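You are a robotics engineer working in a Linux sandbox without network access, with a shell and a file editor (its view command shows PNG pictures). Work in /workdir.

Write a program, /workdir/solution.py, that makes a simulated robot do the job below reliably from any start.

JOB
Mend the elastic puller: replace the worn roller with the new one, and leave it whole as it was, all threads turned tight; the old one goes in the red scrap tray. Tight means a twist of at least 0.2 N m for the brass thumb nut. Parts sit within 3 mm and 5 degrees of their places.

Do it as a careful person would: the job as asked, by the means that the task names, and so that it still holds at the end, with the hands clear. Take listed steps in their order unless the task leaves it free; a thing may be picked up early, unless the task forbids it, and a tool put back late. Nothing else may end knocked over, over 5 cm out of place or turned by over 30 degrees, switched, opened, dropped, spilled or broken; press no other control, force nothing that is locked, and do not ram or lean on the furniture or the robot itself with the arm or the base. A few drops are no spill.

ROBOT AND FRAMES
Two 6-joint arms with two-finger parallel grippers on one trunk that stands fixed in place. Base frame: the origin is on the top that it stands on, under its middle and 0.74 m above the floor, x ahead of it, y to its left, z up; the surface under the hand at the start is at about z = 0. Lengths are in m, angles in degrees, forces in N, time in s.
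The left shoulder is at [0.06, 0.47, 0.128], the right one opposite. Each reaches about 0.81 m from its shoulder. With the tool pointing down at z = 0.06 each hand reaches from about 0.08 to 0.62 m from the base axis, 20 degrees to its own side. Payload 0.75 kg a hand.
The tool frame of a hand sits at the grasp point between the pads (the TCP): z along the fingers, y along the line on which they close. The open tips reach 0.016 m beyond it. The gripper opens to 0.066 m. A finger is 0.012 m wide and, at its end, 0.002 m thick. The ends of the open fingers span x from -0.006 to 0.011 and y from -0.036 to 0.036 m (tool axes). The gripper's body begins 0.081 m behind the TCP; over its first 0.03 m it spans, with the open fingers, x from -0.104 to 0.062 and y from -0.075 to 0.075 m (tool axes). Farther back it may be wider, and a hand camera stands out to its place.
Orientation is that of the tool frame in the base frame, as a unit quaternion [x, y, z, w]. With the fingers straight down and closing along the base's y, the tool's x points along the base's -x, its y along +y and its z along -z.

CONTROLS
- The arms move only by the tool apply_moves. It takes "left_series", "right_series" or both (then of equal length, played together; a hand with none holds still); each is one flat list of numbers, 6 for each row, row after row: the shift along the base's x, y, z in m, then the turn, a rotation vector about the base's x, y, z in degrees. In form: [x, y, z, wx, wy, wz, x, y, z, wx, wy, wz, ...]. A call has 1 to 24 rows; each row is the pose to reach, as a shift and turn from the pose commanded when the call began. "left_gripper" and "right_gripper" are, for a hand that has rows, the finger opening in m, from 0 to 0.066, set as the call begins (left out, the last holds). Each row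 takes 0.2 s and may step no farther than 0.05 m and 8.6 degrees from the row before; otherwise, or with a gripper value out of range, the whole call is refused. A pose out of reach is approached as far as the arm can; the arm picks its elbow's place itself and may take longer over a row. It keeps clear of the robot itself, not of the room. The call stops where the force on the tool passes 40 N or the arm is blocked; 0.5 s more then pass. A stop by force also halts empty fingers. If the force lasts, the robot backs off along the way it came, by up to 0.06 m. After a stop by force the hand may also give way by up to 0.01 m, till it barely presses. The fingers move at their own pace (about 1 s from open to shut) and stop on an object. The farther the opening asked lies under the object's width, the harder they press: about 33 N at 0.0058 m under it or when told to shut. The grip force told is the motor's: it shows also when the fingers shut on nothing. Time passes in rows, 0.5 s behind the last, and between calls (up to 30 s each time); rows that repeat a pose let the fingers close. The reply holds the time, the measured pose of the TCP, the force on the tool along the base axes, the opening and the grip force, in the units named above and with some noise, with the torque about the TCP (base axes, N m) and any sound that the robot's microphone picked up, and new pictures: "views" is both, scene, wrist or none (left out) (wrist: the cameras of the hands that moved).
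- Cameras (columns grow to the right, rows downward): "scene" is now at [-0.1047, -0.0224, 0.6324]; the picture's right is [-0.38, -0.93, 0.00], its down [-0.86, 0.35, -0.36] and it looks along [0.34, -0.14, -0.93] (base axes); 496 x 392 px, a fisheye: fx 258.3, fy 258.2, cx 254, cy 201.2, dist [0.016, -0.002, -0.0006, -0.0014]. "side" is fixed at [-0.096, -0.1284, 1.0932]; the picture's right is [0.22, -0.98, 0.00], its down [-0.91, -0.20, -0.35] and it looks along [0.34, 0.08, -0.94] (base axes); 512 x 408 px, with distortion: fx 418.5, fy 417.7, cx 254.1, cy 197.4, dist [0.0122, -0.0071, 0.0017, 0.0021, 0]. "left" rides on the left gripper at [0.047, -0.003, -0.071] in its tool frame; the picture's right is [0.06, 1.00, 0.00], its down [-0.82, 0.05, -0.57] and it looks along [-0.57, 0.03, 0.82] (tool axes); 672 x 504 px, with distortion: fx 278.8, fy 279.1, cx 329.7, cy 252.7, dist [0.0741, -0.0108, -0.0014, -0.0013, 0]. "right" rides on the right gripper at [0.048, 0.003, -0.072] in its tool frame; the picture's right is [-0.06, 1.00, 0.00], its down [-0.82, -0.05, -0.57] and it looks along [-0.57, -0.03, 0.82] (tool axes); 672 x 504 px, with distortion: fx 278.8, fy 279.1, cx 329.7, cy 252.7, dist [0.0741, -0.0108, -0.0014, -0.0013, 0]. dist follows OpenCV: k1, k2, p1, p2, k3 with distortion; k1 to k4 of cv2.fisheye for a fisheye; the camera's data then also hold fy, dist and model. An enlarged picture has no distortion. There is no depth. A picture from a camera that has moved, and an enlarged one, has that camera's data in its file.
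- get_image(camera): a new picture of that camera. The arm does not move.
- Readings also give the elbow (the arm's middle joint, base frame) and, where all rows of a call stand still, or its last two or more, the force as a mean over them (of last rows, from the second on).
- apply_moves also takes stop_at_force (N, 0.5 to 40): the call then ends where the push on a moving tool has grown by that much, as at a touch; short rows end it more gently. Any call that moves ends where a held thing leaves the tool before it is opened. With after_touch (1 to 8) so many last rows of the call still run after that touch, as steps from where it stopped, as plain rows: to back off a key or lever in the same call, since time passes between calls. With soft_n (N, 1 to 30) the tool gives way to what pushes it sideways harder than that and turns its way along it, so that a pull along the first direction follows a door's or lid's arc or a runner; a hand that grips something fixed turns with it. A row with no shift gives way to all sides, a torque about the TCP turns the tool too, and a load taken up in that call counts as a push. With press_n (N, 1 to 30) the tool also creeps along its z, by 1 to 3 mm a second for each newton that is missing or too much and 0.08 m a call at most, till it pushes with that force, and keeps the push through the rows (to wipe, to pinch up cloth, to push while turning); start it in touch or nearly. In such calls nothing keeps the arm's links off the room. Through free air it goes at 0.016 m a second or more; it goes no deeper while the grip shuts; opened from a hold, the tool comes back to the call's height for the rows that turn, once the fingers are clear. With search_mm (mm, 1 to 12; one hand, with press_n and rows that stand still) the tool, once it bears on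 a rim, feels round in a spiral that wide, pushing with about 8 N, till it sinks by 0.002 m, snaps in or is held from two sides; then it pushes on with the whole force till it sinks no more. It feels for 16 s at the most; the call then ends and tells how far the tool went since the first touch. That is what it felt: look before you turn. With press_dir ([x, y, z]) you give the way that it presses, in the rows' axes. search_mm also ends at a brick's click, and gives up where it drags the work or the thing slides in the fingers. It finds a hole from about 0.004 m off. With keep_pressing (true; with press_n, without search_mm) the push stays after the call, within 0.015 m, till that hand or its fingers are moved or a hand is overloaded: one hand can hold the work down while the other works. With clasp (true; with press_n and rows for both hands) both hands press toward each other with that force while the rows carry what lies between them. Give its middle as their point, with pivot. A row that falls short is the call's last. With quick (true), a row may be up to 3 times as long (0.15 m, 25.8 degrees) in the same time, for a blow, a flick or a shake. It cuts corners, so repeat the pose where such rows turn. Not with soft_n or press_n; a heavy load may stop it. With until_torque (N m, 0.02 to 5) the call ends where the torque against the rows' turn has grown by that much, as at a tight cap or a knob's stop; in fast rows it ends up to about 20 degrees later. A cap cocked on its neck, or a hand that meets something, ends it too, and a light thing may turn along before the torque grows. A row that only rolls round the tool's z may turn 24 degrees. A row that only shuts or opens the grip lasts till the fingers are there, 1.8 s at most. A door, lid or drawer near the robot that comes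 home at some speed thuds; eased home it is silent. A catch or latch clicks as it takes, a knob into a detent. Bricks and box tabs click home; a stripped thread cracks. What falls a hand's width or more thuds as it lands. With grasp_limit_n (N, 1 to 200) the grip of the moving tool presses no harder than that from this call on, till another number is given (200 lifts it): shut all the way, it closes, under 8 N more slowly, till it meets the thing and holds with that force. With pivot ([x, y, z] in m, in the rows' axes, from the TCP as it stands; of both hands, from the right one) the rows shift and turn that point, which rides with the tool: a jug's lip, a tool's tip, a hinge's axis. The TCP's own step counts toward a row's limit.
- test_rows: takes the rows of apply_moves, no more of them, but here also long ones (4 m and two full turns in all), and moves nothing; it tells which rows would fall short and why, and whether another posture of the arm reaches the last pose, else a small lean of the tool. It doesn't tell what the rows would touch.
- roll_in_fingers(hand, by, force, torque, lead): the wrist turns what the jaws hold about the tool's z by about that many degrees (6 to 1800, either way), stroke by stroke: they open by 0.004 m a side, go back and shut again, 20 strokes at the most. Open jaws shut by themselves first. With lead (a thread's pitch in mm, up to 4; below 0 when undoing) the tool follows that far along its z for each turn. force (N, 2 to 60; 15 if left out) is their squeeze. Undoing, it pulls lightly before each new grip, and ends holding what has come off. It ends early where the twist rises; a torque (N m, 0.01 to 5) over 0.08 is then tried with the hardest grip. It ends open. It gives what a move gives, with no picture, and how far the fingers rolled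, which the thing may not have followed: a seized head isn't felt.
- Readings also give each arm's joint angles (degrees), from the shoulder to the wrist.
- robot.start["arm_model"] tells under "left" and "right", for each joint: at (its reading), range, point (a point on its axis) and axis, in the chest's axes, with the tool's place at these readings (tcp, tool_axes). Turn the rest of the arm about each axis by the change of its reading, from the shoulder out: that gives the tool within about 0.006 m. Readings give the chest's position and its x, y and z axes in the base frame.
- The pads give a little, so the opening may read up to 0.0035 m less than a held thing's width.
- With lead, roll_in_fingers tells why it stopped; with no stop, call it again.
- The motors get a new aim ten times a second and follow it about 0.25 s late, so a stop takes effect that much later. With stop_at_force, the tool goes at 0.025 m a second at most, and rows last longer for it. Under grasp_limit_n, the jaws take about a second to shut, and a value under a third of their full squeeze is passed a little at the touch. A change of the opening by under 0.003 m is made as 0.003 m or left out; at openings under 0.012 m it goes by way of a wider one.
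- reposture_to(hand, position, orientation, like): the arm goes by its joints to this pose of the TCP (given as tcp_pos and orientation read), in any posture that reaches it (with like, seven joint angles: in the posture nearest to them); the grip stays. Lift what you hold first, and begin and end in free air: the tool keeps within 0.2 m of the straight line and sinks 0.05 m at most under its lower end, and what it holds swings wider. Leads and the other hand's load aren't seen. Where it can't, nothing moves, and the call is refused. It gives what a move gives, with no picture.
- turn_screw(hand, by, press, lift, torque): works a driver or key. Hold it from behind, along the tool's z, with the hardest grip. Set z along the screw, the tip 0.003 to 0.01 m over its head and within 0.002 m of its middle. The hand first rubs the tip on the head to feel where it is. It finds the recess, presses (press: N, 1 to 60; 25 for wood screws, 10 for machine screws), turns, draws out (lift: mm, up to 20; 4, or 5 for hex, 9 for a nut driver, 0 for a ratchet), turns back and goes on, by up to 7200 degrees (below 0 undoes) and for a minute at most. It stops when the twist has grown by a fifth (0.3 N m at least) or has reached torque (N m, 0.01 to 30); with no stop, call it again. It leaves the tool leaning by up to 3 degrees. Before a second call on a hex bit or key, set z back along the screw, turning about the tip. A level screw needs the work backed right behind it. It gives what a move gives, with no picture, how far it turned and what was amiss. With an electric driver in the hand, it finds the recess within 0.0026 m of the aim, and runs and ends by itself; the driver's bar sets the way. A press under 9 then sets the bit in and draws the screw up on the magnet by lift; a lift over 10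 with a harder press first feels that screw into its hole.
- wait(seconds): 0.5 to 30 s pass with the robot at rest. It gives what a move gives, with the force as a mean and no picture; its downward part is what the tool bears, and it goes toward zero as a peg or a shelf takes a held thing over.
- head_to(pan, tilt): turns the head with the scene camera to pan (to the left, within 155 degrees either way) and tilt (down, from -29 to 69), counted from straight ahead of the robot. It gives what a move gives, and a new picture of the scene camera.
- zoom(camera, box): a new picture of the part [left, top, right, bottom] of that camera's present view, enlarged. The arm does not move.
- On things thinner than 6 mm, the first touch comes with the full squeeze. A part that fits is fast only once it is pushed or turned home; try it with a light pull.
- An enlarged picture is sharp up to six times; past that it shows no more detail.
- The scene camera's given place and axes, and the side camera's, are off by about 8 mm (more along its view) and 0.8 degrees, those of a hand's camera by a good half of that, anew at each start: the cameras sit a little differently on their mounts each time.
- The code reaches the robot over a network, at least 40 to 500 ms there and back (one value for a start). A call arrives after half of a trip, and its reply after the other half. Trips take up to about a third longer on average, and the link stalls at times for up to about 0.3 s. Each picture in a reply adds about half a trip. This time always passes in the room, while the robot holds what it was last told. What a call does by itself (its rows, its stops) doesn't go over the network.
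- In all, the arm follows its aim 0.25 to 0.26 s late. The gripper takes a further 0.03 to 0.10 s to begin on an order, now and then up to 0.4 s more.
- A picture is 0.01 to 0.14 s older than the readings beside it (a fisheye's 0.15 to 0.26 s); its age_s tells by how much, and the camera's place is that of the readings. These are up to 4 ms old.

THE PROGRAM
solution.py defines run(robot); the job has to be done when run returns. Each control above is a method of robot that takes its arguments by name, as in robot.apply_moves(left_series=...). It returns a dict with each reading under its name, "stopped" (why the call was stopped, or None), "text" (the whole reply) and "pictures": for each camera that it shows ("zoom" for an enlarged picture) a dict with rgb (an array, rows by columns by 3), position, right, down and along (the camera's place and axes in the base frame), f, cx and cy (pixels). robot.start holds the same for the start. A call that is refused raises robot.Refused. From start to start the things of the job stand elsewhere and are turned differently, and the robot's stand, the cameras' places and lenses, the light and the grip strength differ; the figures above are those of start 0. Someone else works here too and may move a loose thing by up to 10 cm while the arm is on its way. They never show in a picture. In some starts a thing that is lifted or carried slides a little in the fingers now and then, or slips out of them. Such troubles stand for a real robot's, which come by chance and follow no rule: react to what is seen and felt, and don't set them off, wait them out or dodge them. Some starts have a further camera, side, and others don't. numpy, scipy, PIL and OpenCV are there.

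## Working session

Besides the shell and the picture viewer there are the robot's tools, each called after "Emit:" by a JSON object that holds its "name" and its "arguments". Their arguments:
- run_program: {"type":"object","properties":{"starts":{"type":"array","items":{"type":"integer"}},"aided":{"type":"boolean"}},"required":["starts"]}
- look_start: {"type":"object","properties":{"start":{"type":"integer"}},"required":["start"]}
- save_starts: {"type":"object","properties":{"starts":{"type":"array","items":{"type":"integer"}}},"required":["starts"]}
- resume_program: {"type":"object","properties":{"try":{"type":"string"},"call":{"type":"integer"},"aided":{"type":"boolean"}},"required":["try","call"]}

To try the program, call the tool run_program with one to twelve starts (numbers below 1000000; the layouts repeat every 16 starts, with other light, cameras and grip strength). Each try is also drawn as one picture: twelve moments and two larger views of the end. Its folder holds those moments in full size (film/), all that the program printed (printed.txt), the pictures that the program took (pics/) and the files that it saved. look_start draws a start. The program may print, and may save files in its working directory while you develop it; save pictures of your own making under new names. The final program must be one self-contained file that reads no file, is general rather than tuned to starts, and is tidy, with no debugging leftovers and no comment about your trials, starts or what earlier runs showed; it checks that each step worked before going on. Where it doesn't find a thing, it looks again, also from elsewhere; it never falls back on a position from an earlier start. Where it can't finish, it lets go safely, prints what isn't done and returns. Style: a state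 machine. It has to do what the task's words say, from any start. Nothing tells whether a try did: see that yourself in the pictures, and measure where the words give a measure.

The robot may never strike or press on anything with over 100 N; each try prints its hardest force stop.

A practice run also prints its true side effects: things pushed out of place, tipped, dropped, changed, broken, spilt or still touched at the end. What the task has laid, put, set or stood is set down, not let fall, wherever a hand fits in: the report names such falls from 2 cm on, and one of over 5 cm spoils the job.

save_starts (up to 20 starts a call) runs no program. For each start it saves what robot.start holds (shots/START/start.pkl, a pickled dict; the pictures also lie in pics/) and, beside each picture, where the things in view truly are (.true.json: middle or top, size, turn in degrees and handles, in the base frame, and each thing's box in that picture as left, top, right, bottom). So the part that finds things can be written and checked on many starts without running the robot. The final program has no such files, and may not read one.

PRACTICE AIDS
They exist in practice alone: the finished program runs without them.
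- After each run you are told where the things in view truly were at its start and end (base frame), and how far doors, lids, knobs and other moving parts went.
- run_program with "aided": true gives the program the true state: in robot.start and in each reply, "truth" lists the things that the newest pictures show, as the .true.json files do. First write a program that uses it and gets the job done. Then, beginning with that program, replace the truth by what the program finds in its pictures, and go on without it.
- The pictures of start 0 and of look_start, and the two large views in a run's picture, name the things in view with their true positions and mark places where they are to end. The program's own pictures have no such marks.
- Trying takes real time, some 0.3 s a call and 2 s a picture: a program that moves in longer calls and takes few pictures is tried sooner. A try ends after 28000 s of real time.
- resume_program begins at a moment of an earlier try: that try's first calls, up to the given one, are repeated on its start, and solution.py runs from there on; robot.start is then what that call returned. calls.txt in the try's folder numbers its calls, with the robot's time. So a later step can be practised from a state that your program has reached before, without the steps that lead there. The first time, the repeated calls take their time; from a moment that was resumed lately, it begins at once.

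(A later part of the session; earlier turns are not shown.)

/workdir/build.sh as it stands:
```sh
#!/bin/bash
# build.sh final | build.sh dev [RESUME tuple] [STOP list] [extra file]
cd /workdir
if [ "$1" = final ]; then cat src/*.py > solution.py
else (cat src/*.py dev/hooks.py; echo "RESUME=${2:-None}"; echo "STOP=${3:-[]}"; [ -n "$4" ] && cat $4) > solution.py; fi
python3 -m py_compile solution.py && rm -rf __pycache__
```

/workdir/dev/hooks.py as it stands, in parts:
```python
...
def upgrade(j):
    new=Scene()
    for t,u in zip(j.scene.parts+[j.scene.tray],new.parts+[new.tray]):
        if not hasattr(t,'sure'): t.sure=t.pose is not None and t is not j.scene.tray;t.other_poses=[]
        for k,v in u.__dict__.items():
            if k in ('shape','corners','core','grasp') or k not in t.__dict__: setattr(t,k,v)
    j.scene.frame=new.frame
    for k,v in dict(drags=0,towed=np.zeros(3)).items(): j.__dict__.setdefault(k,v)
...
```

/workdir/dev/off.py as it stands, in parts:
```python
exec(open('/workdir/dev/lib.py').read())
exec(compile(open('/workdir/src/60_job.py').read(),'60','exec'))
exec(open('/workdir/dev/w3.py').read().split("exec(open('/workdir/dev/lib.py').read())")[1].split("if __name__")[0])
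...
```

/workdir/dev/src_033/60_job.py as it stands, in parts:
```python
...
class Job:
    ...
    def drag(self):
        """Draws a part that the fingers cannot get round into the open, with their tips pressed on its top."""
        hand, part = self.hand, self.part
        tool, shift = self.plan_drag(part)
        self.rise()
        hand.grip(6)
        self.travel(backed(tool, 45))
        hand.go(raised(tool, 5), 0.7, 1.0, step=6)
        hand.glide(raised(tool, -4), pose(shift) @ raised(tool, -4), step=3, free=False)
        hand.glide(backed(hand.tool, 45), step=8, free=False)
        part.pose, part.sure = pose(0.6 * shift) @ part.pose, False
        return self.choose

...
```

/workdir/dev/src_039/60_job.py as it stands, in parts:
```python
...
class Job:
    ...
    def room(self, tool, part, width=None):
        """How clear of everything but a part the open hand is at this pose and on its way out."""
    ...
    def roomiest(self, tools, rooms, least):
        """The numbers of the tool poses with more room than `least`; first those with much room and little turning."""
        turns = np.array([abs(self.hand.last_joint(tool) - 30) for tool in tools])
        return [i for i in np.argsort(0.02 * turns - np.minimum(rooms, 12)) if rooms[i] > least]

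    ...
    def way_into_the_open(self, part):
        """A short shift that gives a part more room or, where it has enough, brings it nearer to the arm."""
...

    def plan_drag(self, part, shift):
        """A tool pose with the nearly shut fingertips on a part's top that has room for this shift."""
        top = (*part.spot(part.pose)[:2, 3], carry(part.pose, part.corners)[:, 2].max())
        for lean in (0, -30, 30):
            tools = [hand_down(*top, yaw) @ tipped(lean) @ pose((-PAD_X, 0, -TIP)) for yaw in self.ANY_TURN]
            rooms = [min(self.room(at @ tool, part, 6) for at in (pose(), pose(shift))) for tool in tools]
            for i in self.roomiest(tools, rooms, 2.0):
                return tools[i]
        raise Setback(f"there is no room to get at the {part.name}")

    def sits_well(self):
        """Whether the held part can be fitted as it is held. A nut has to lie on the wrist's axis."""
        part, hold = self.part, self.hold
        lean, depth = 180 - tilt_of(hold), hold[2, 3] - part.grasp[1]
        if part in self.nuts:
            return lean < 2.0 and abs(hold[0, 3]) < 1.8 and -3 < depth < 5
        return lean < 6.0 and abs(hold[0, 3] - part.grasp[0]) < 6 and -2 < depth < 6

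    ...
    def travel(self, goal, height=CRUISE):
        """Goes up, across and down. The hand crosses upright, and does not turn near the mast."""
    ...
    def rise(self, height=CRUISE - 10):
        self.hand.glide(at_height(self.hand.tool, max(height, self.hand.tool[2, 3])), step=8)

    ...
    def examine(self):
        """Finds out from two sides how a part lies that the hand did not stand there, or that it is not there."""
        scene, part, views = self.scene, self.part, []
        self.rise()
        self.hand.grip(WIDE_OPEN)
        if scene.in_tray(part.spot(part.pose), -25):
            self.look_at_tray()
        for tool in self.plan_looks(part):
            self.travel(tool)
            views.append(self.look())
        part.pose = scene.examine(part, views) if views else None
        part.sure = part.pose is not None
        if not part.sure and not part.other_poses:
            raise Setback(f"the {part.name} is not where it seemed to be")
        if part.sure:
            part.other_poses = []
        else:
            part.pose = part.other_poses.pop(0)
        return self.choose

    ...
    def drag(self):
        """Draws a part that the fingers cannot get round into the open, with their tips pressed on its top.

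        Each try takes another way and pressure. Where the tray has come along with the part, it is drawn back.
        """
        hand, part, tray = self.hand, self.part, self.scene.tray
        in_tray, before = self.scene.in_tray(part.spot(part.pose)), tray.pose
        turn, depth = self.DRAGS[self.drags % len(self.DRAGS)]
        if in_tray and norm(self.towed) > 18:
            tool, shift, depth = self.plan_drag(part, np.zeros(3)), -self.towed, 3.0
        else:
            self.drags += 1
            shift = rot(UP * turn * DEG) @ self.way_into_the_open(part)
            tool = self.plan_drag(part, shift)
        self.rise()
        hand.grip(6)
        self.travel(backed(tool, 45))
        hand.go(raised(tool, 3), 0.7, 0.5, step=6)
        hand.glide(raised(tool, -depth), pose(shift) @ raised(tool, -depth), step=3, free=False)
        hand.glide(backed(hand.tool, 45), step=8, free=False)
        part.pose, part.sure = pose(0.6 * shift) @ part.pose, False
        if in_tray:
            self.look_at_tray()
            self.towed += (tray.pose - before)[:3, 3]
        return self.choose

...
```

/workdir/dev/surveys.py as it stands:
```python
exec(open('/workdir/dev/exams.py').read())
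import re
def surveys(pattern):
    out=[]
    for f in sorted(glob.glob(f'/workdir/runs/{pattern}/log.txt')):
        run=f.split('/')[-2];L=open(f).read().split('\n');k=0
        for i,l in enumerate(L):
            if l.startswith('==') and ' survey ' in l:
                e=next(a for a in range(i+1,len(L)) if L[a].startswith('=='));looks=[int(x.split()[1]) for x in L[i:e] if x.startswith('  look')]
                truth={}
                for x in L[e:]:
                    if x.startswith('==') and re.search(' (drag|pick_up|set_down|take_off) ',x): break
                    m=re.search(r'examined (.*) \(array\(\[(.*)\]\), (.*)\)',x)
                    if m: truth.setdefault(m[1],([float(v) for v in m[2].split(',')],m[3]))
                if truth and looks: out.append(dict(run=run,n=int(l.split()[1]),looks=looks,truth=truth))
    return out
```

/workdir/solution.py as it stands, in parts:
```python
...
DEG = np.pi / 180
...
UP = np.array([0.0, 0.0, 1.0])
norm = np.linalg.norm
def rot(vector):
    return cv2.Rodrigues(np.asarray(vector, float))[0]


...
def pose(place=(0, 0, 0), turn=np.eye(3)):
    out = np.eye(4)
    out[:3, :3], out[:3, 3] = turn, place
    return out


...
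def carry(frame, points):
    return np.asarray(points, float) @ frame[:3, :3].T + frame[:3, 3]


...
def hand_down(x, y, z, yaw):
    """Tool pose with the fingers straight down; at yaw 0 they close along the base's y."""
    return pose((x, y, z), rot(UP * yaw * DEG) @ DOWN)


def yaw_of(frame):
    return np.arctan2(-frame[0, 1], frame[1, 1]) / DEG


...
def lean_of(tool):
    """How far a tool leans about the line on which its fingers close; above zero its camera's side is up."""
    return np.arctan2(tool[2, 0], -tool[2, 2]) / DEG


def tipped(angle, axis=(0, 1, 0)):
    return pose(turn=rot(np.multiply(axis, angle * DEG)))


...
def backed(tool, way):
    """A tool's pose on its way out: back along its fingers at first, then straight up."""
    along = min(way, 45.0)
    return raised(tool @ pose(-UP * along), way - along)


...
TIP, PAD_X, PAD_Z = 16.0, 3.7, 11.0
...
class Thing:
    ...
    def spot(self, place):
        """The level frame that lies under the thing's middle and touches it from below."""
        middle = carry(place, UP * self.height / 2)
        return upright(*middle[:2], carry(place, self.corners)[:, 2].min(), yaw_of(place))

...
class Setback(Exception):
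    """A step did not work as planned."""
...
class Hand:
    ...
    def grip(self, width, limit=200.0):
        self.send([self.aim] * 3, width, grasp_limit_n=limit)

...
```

```bash
cd /workdir && cat src/30_vision.py
```

```text
# ---------------------------------------------------------------- pictures

class View:
    """One picture with its lens, and its camera's pose as the robot tells it.

    `tints` holds for each pixel the logarithms of red over green, of blue over green, and of green.
    """

    def __init__(self, picture):
        self.rgb = picture["rgb"]
        self.height, self.width = self.rgb.shape[:2]
        self.focal = np.array([picture["f"], picture.get("fy", picture["f"])], float)
        self.centre = np.array([picture["cx"], picture["cy"]], float)
        self.fisheye = picture.get("model") == "fisheye"
        self.dist = np.array(picture.get("dist", np.zeros(5)), float)
        axes = np.c_[picture["right"], picture["down"], picture["along"]]
        self.told = pose(np.array(picture["position"]) * 1000, Rotation.from_matrix(axes).as_matrix())
        self.smooth = cv2.GaussianBlur(self.rgb.astype(np.float32), (0, 0), 0.6)
        red, green, blue = np.moveaxis(np.log(cv2.GaussianBlur(self.smooth, (0, 0), 0.8) + 10), 2, 0)
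        self.tints = np.dstack([red - green, blue - green, green])
        self.set_tone(np.log(self.smooth + 120))

    def set_tone(self, tone):
        """`tone` is the picture in which edges are sought; `grain` holds the cosine and sine of twice their direction."""
        soft = cv2.GaussianBlur(tone, (0, 0), 1.2)
        gx, gy = (cv2.Sobel(soft, cv2.CV_32F, *order) / 8 for order in ((1, 0), (0, 1)))
        xx, xy, yy = (gx * gx).sum(2), (gx * gy).sum(2), (gy * gy).sum(2)
        power = xx + yy + 1e-9
        clear = ((np.sqrt(power) - 0.008) / 0.035).clip(0, 1) / power
        self.tone, self.grain = tone, [cv2.GaussianBlur(m * clear, (0, 0), 1.2) for m in (xx - yy, 2 * xy)]

    def by_redness(self):
        """The same view with edges only where the red changes."""
        view = copy(self)
        redness = np.log((self.smooth[..., :1] + 10) / (self.smooth[..., 1:].mean(2, keepdims=True) + 10))
        view.set_tone(0.5 * redness.clip(0.1, 0.55).repeat(3, 2))
        return view

    def project(self, points):
        """Pixels of points that are given in the camera's frame."""
        points = np.atleast_2d(points)
        depth = np.maximum(points[:, 2], 1e-3)
        x, y = points[:, 0] / depth, points[:, 1] / depth
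        r2 = x * x + y * y
        if self.fisheye:
            r = np.sqrt(r2) + 1e-12
            angle = np.arctan(r)
            scale = angle * (1 + sum(k * angle ** (2 * i + 2) for i, k in enumerate(self.dist[:4]))) / r
            return np.c_[x * scale, y * scale] * self.focal + self.centre
        k1, k2, p1, p2, k3 = self.dist
        r2 = np.minimum(r2, 4.0)
        scale = 1 + r2 * (k1 + r2 * (k2 + r2 * k3))
        return np.c_[x * scale + 2 * p1 * x * y + p2 * (r2 + 2 * x * x),
                     y * scale + p1 * (r2 + 2 * y * y) + 2 * p2 * x * y] * self.focal + self.centre

    def rays(self, pixels):
        """Lines of sight, in the camera's frame, through these pixels."""
        pixels = np.asarray(pixels, float).reshape(-1, 1, 2)
        lens = np.array([[self.focal[0], 0, self.centre[0]], [0, self.focal[1], self.centre[1]], [0, 0, 1]])
        undo = cv2.fisheye.undistortPoints if self.fisheye else cv2.undistortPoints
        flat = undo(pixels, lens, self.dist[:4] if self.fisheye else self.dist).reshape(-1, 2)
        return np.c_[flat, np.ones(len(flat))]

    def on_level(self, camera, pixels, z):
        """Where these pixels lie if they show something at height z."""
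        rays = self.rays(pixels) @ camera[:3, :3].T
        return camera[:3, 3] + rays * ((z - camera[2, 3]) / np.minimum(rays[:, 2:], -1e-3))

    def shows(self, pixels, border=3):
        return ((pixels >= border) & (pixels <= [self.width - 1 - border, self.height - 1 - border])).all(-1)

    @staticmethod
    def sample(image, pixels):
        pixels = pixels.astype(np.float32)
        return cv2.remap(image, pixels[..., 0], pixels[..., 1], cv2.INTER_LINEAR, borderMode=cv2.BORDER_REPLICATE)


def covered(points, covers):
    """Which of these points in the camera's frame lie behind a cover: a shape, its pose in that frame, and a margin."""
    hidden = np.zeros(len(points), bool)
    for shape, where, margin in covers:
        back = inv(where)
        hidden[~hidden] = shape.hides(back[:3, 3], carry(back, points[~hidden]), margin)
    return hidden


class Outline:
    """The edges of a shape that a view should show, with their pixels and normals."""

    def __init__(self, view, shape, seen, covers=()):
        eye = inv(seen)[:3, 3]
        points, tangents, numbers = shape.outline(eye)
        ahead = carry(seen, points)
        pixels = view.project(ahead)
        along = view.project(carry(seen, points + 0.05 * tangents)) - pixels
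        stretch = norm(along, axis=1) + 1e-12
        along /= stretch[:, None]
        keep = view.shows(pixels, 5) & (ahead[:, 2] > 25) & (stretch * ahead[:, 2] > 0.012 * view.focal[0])
        keep[keep] = ~shape.hides(eye, points[keep], -0.15)
        keep[keep] = ~covered(ahead[keep], covers)
        index = np.flatnonzero(keep)
        crowded = np.zeros(len(points), bool)
        if len(index):
            a, b = index[cKDTree(pixels[index]).query_pairs(3.0, output_type="ndarray")].T
            twins = (numbers[a] != numbers[b]) & (np.abs((along[a] * along[b]).sum(1)) > 0.8)
            crowded[a[twins]] = crowded[b[twins]] = True
        self.index, self.numbers, self.crowded = index, numbers[index], crowded[index]
        self.points, self.pixels, self.along = points[index], pixels[index], along[index]
        self.normals = self.along[:, ::-1] * [1, -1]

    def contour(self, view, shape, seen):
        """Which of the points have the background on one side."""
        back = inv(seen)
        beside = [carry(back, 2000 * view.rays(self.pixels + side * self.normals)) for side in (-2, 2)]
        return ~(shape.hides(back[:3, 3], beside[0], 0) & shape.hides(back[:3, 3], beside[1], 0))

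    def match(self, view, reach):
        """For each point: how far along its normal the likeliest edge lies, and how clear it is (0 to 1)."""
        steps = np.arange(-reach - 1.5, reach + 1.51, 0.5)
        spots = self.pixels[:, None] + steps[None, :, None] * self.normals[:, None]
        profile = sum(view.sample(view.tone, spots + side * self.along[:, None]) for side in (-1.2, 0, 1.2)) / 3
        slope = norm(profile[:, 3:] - profile[:, :-3], axis=2)
        where = (steps[3:] + steps[:-3])[1:-1] / 2
        left, middle, right = slope[:, :-2], slope[:, 1:-1], slope[:, 2:]
        merit = np.sqrt(middle) * (middle >= left) * (middle > right) * np.exp(-0.7 * (where / reach) ** 2)
        rows, best = np.arange(len(merit)), merit.argmax(1)
        left, middle, right = left[rows, best], middle[rows, best], right[rows, best]
        offset = where[best] + (0.25 * (left - right) / np.minimum(left - 2 * middle + right, -1e-6)).clip(-0.3, 0.3)
        return offset, ((middle - 0.025) / 0.05).clip(0, 1) * (merit[rows, best] > 0)


class Fit:
    """Fits a shape's pose in the camera's frame (`seen`) to the edges of a view.

    `share` is the part of the expected edges that was found, `all_round` that part in the direction where it is least,
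    and `info` what the picture alone tells of the pose.
    """

    def __init__(self, view, shape, guess, prior, covers=(), reaches=(7, 4, 2.5, 1.5), begin=None):
        self.seen = guess if begin is None else begin
        self.share, self.all_round, self.count, self.info = 0.0, 0.0, 0.0, np.zeros((6, 6))
        self.enough = shape.enough
        for reach in reaches:
            outline = Outline(view, shape, self.seen, covers)
            if len(outline.points) < 12:
                return
            offset, clear = outline.match(view, reach)
            found = outline.pixels + offset[:, None] * outline.normals
            weight = clear * np.where(outline.crowded, 0.15, 1.0) / (0.7 + 0.15 * reach) ** 2
            for scale in (1.0, 0.7, 0.45, 0.3):
                miss = self.miss(view, outline, found, self.seen)
                slopes = np.array([(self.miss(view, outline, found, moved(self.seen, 1e-4 * e)) - miss) / 1e-4
                                   for e in np.eye(6)]).T
                trust = weight / (1 + (miss / (scale * reach + 0.15)) ** 2) ** 2
                self.info = slopes.T @ (slopes * trust[:, None])
                pull = prior @ motion_to(self.seen, guess) - slopes.T @ (trust * miss)
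                self.seen = moved(self.seen, np.linalg.solve(self.info + prior, pull))
        self.outline, self.found = outline, found
        self.hits = clear * (np.abs(self.miss(view, outline, found, self.seen)) < 0.9)
        sure = np.ones(len(clear), bool)
        if shape.plain:
            sure = outline.contour(view, shape, self.seen) | np.isin(outline.numbers, shape.marks)
        self.count, self.share = self.hits.sum(), self.hits[sure].sum() / max(sure.sum(), 12)
        angles = np.arange(0, 180, 30) * DEG
        facing = (outline.normals[sure] @ [np.cos(angles), np.sin(angles)]) ** 6
        self.all_round = (self.hits[sure] @ facing / (facing.sum(0) + 1)).min()

    @property
    def sound(self):
        return self.share > self.enough

    @staticmethod
    def miss(view, outline, found, seen):
        return ((view.project(carry(seen, outline.points)) - found) * outline.normals).sum(1)


def likely_poses(view, shape, guesses, radius, covers, count):
    """Slides the expected outlines up to `radius` pixels over the view; gives the best pairs of guess and slid pose."""
    maps = [np.pad(grain, radius) for grain in view.grain]
    size, ranked = 2 * radius + 1, []
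    for guess in guesses:
        outline = Outline(view, shape, guess, covers)
        if len(outline.points) < 12:
            continue
        score = np.zeros((size, size), np.float32)
        for (u, v), (nx, ny) in zip(outline.pixels.round().astype(int), outline.normals):
            score += (nx * nx - ny * ny) * maps[0][v:v + size, u:u + size] + 2 * nx * ny * maps[1][v:v + size, u:u + size]
        middle = carry(guess, outline.points).mean(0)
        for _ in range(count):
            _, merit, _, (u, v) = cv2.minMaxLoc(score)
            cv2.circle(score, (u, v), 5, -1e6, -1)
            ray = view.rays(view.project(middle) + [u - radius, v - radius])[0]
            ranked.append((merit, guess, pose(turn=rot(np.cross(middle / norm(middle), ray / norm(ray)))) @ guess))
    return [entry[1:] for entry in sorted(ranked, key=lambda entry: -entry[0])[:count]]


def search(view, shape, guesses, prior, radius, covers=(), count=3):
    """The best fit of a shape that the view shows within `radius` pixels of one of these guesses."""
    pairs = likely_poses(view, shape, guesses, radius, covers, count) or [(guesses[0], None)]
    fits = [Fit(view, shape, guess, prior, covers, (9, 6, 4, 2.5, 1.5), begin) for guess, begin in pairs]
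    return max(fits, key=lambda fit: fit.count)


def spun(frame, angles):
    return [frame @ upright(0, 0, 0, angle) for angle in angles]


def strongest_shift(view, shape, guess, reach, step):
    """The pose, shifted by up to `reach` mm along each axis, at which a shape's outline has the most contrast."""
    outline, soft = Outline(view, shape, guess), cv2.GaussianBlur(view.tone.mean(2), (0, 0), 1.5)
    steps = np.arange(-reach, reach + 0.1, step)
    shifts = np.array(np.meshgrid(steps, steps, steps)).reshape(3, -1).T
    points = carry(guess, outline.points) + shifts[:, None]
    pixels = view.project(points.reshape(-1, 3)).reshape(len(shifts), -1, 2)
    contrast = view.sample(soft, pixels + 2.5 * outline.normals) - view.sample(soft, pixels - 2.5 * outline.normals)
    merit = sum(np.abs(contrast[:, outline.numbers == number].mean(1)) for number in set(outline.numbers))
    return pose(shifts[merit.argmax()]) @ guess
```

```bash
cd /workdir && python3 - <<'E'
p='src/60_job.py';s=open(p).read()
old=s[s.index("    def plan_drag(self, part, shift):"):s.index("    def sits_well(self):")]
new='''    def plan_touch(self, part, shift):
        """A tool pose with the nearly shut fingertips on a part's top that has room for this shift; None if there is none."""
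        top = (*part.spot(part.pose)[:2, 3], carry(part.pose, part.corners)[:, 2].max())
        for lean in (0, -30, 30):
            tools = [hand_down(*top, yaw) @ tipped(lean) @ pose((-PAD_X, 0, -TIP)) for yaw in self.ANY_TURN]
            rooms = [min(self.room(at @ tool, part, 6) for at in (pose(), pose(shift))) for tool in tools]
            for i in self.roomiest(tools, rooms, 2.0):
                return tools[i]
        return None

    def plan_drag(self, part):
        """The tool pose, the shift and the depth of pressing for a drag. Each one takes another way and depth.

        Where the tray has come along with the part, it is drawn back.
        """
        if self.scene.in_tray(part.spot(part.pose)) and norm(self.towed) > 18:
            tool = self.plan_touch(part, np.zeros(3))
            if tool is not None:
                return tool, -self.towed, 3.0
        for _ in self.DRAGS:
            turn, depth = self.DRAGS[self.drags % len(self.DRAGS)]
            self.drags += 1
            shift = rot(UP * turn * DEG) @ self.way_into_the_open(part)
            tool = self.plan_touch(part, shift)
            if tool is not None:
                return tool, shift, depth
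        raise Setback(f"there is no room to get at the {part.name}")

'''
s=s.replace(old,new)
old=s[s.index('        """Draws a part that the fingers cannot get round'):s.index("        self.rise()\n        hand.grip(6)\n        self.travel(backed(tool, 45))")]
new='''        """Draws a part that the fingers cannot get round into the open, with their tips pressed on its top."""
        hand, part, tray = self.hand, self.part, self.scene.tray
        in_tray, before = self.scene.in_tray(part.spot(part.pose)), tray.pose
        tool, shift, depth = self.plan_drag(part)
'''
s=s.replace(old,new)
open(p,'w').write(s)
E
cat > /tmp/t.py <<'E'
exec(open('/workdir/dev/surveys.py').read())
for n in (752,819,871):
    j=job('038_start209',n);upgrade(j);j.scene.built={}
    t,s,d=j.plan_drag(j.part);print(n,j.part.name,t[:3,3].round(),round(yaw_of(t)),round(lean_of(t)),s.round(),d,j.drags,j.towed.round())
E
python3 /tmp/t.py; ./build.sh final; rm -rf dev/src_039; cp -r src dev/src_039; tail -3 solution.py
```

```text
752 left thumb nut [-135.   46.   47.] 105 0 [17.  5.  0.] 3.0 1 [0. 0. 0.]
819 left thumb nut [-117.   55.   46.] 30 0 [17.  5.  0.] 2.0 6 [0. 0. 0.]
871 left thumb nut [-117.   56.   46.] 30 0 [17.  5.  0.] 2.0 6 [0. 0. 0.]

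def run(robot):
    Job(robot).run()
```

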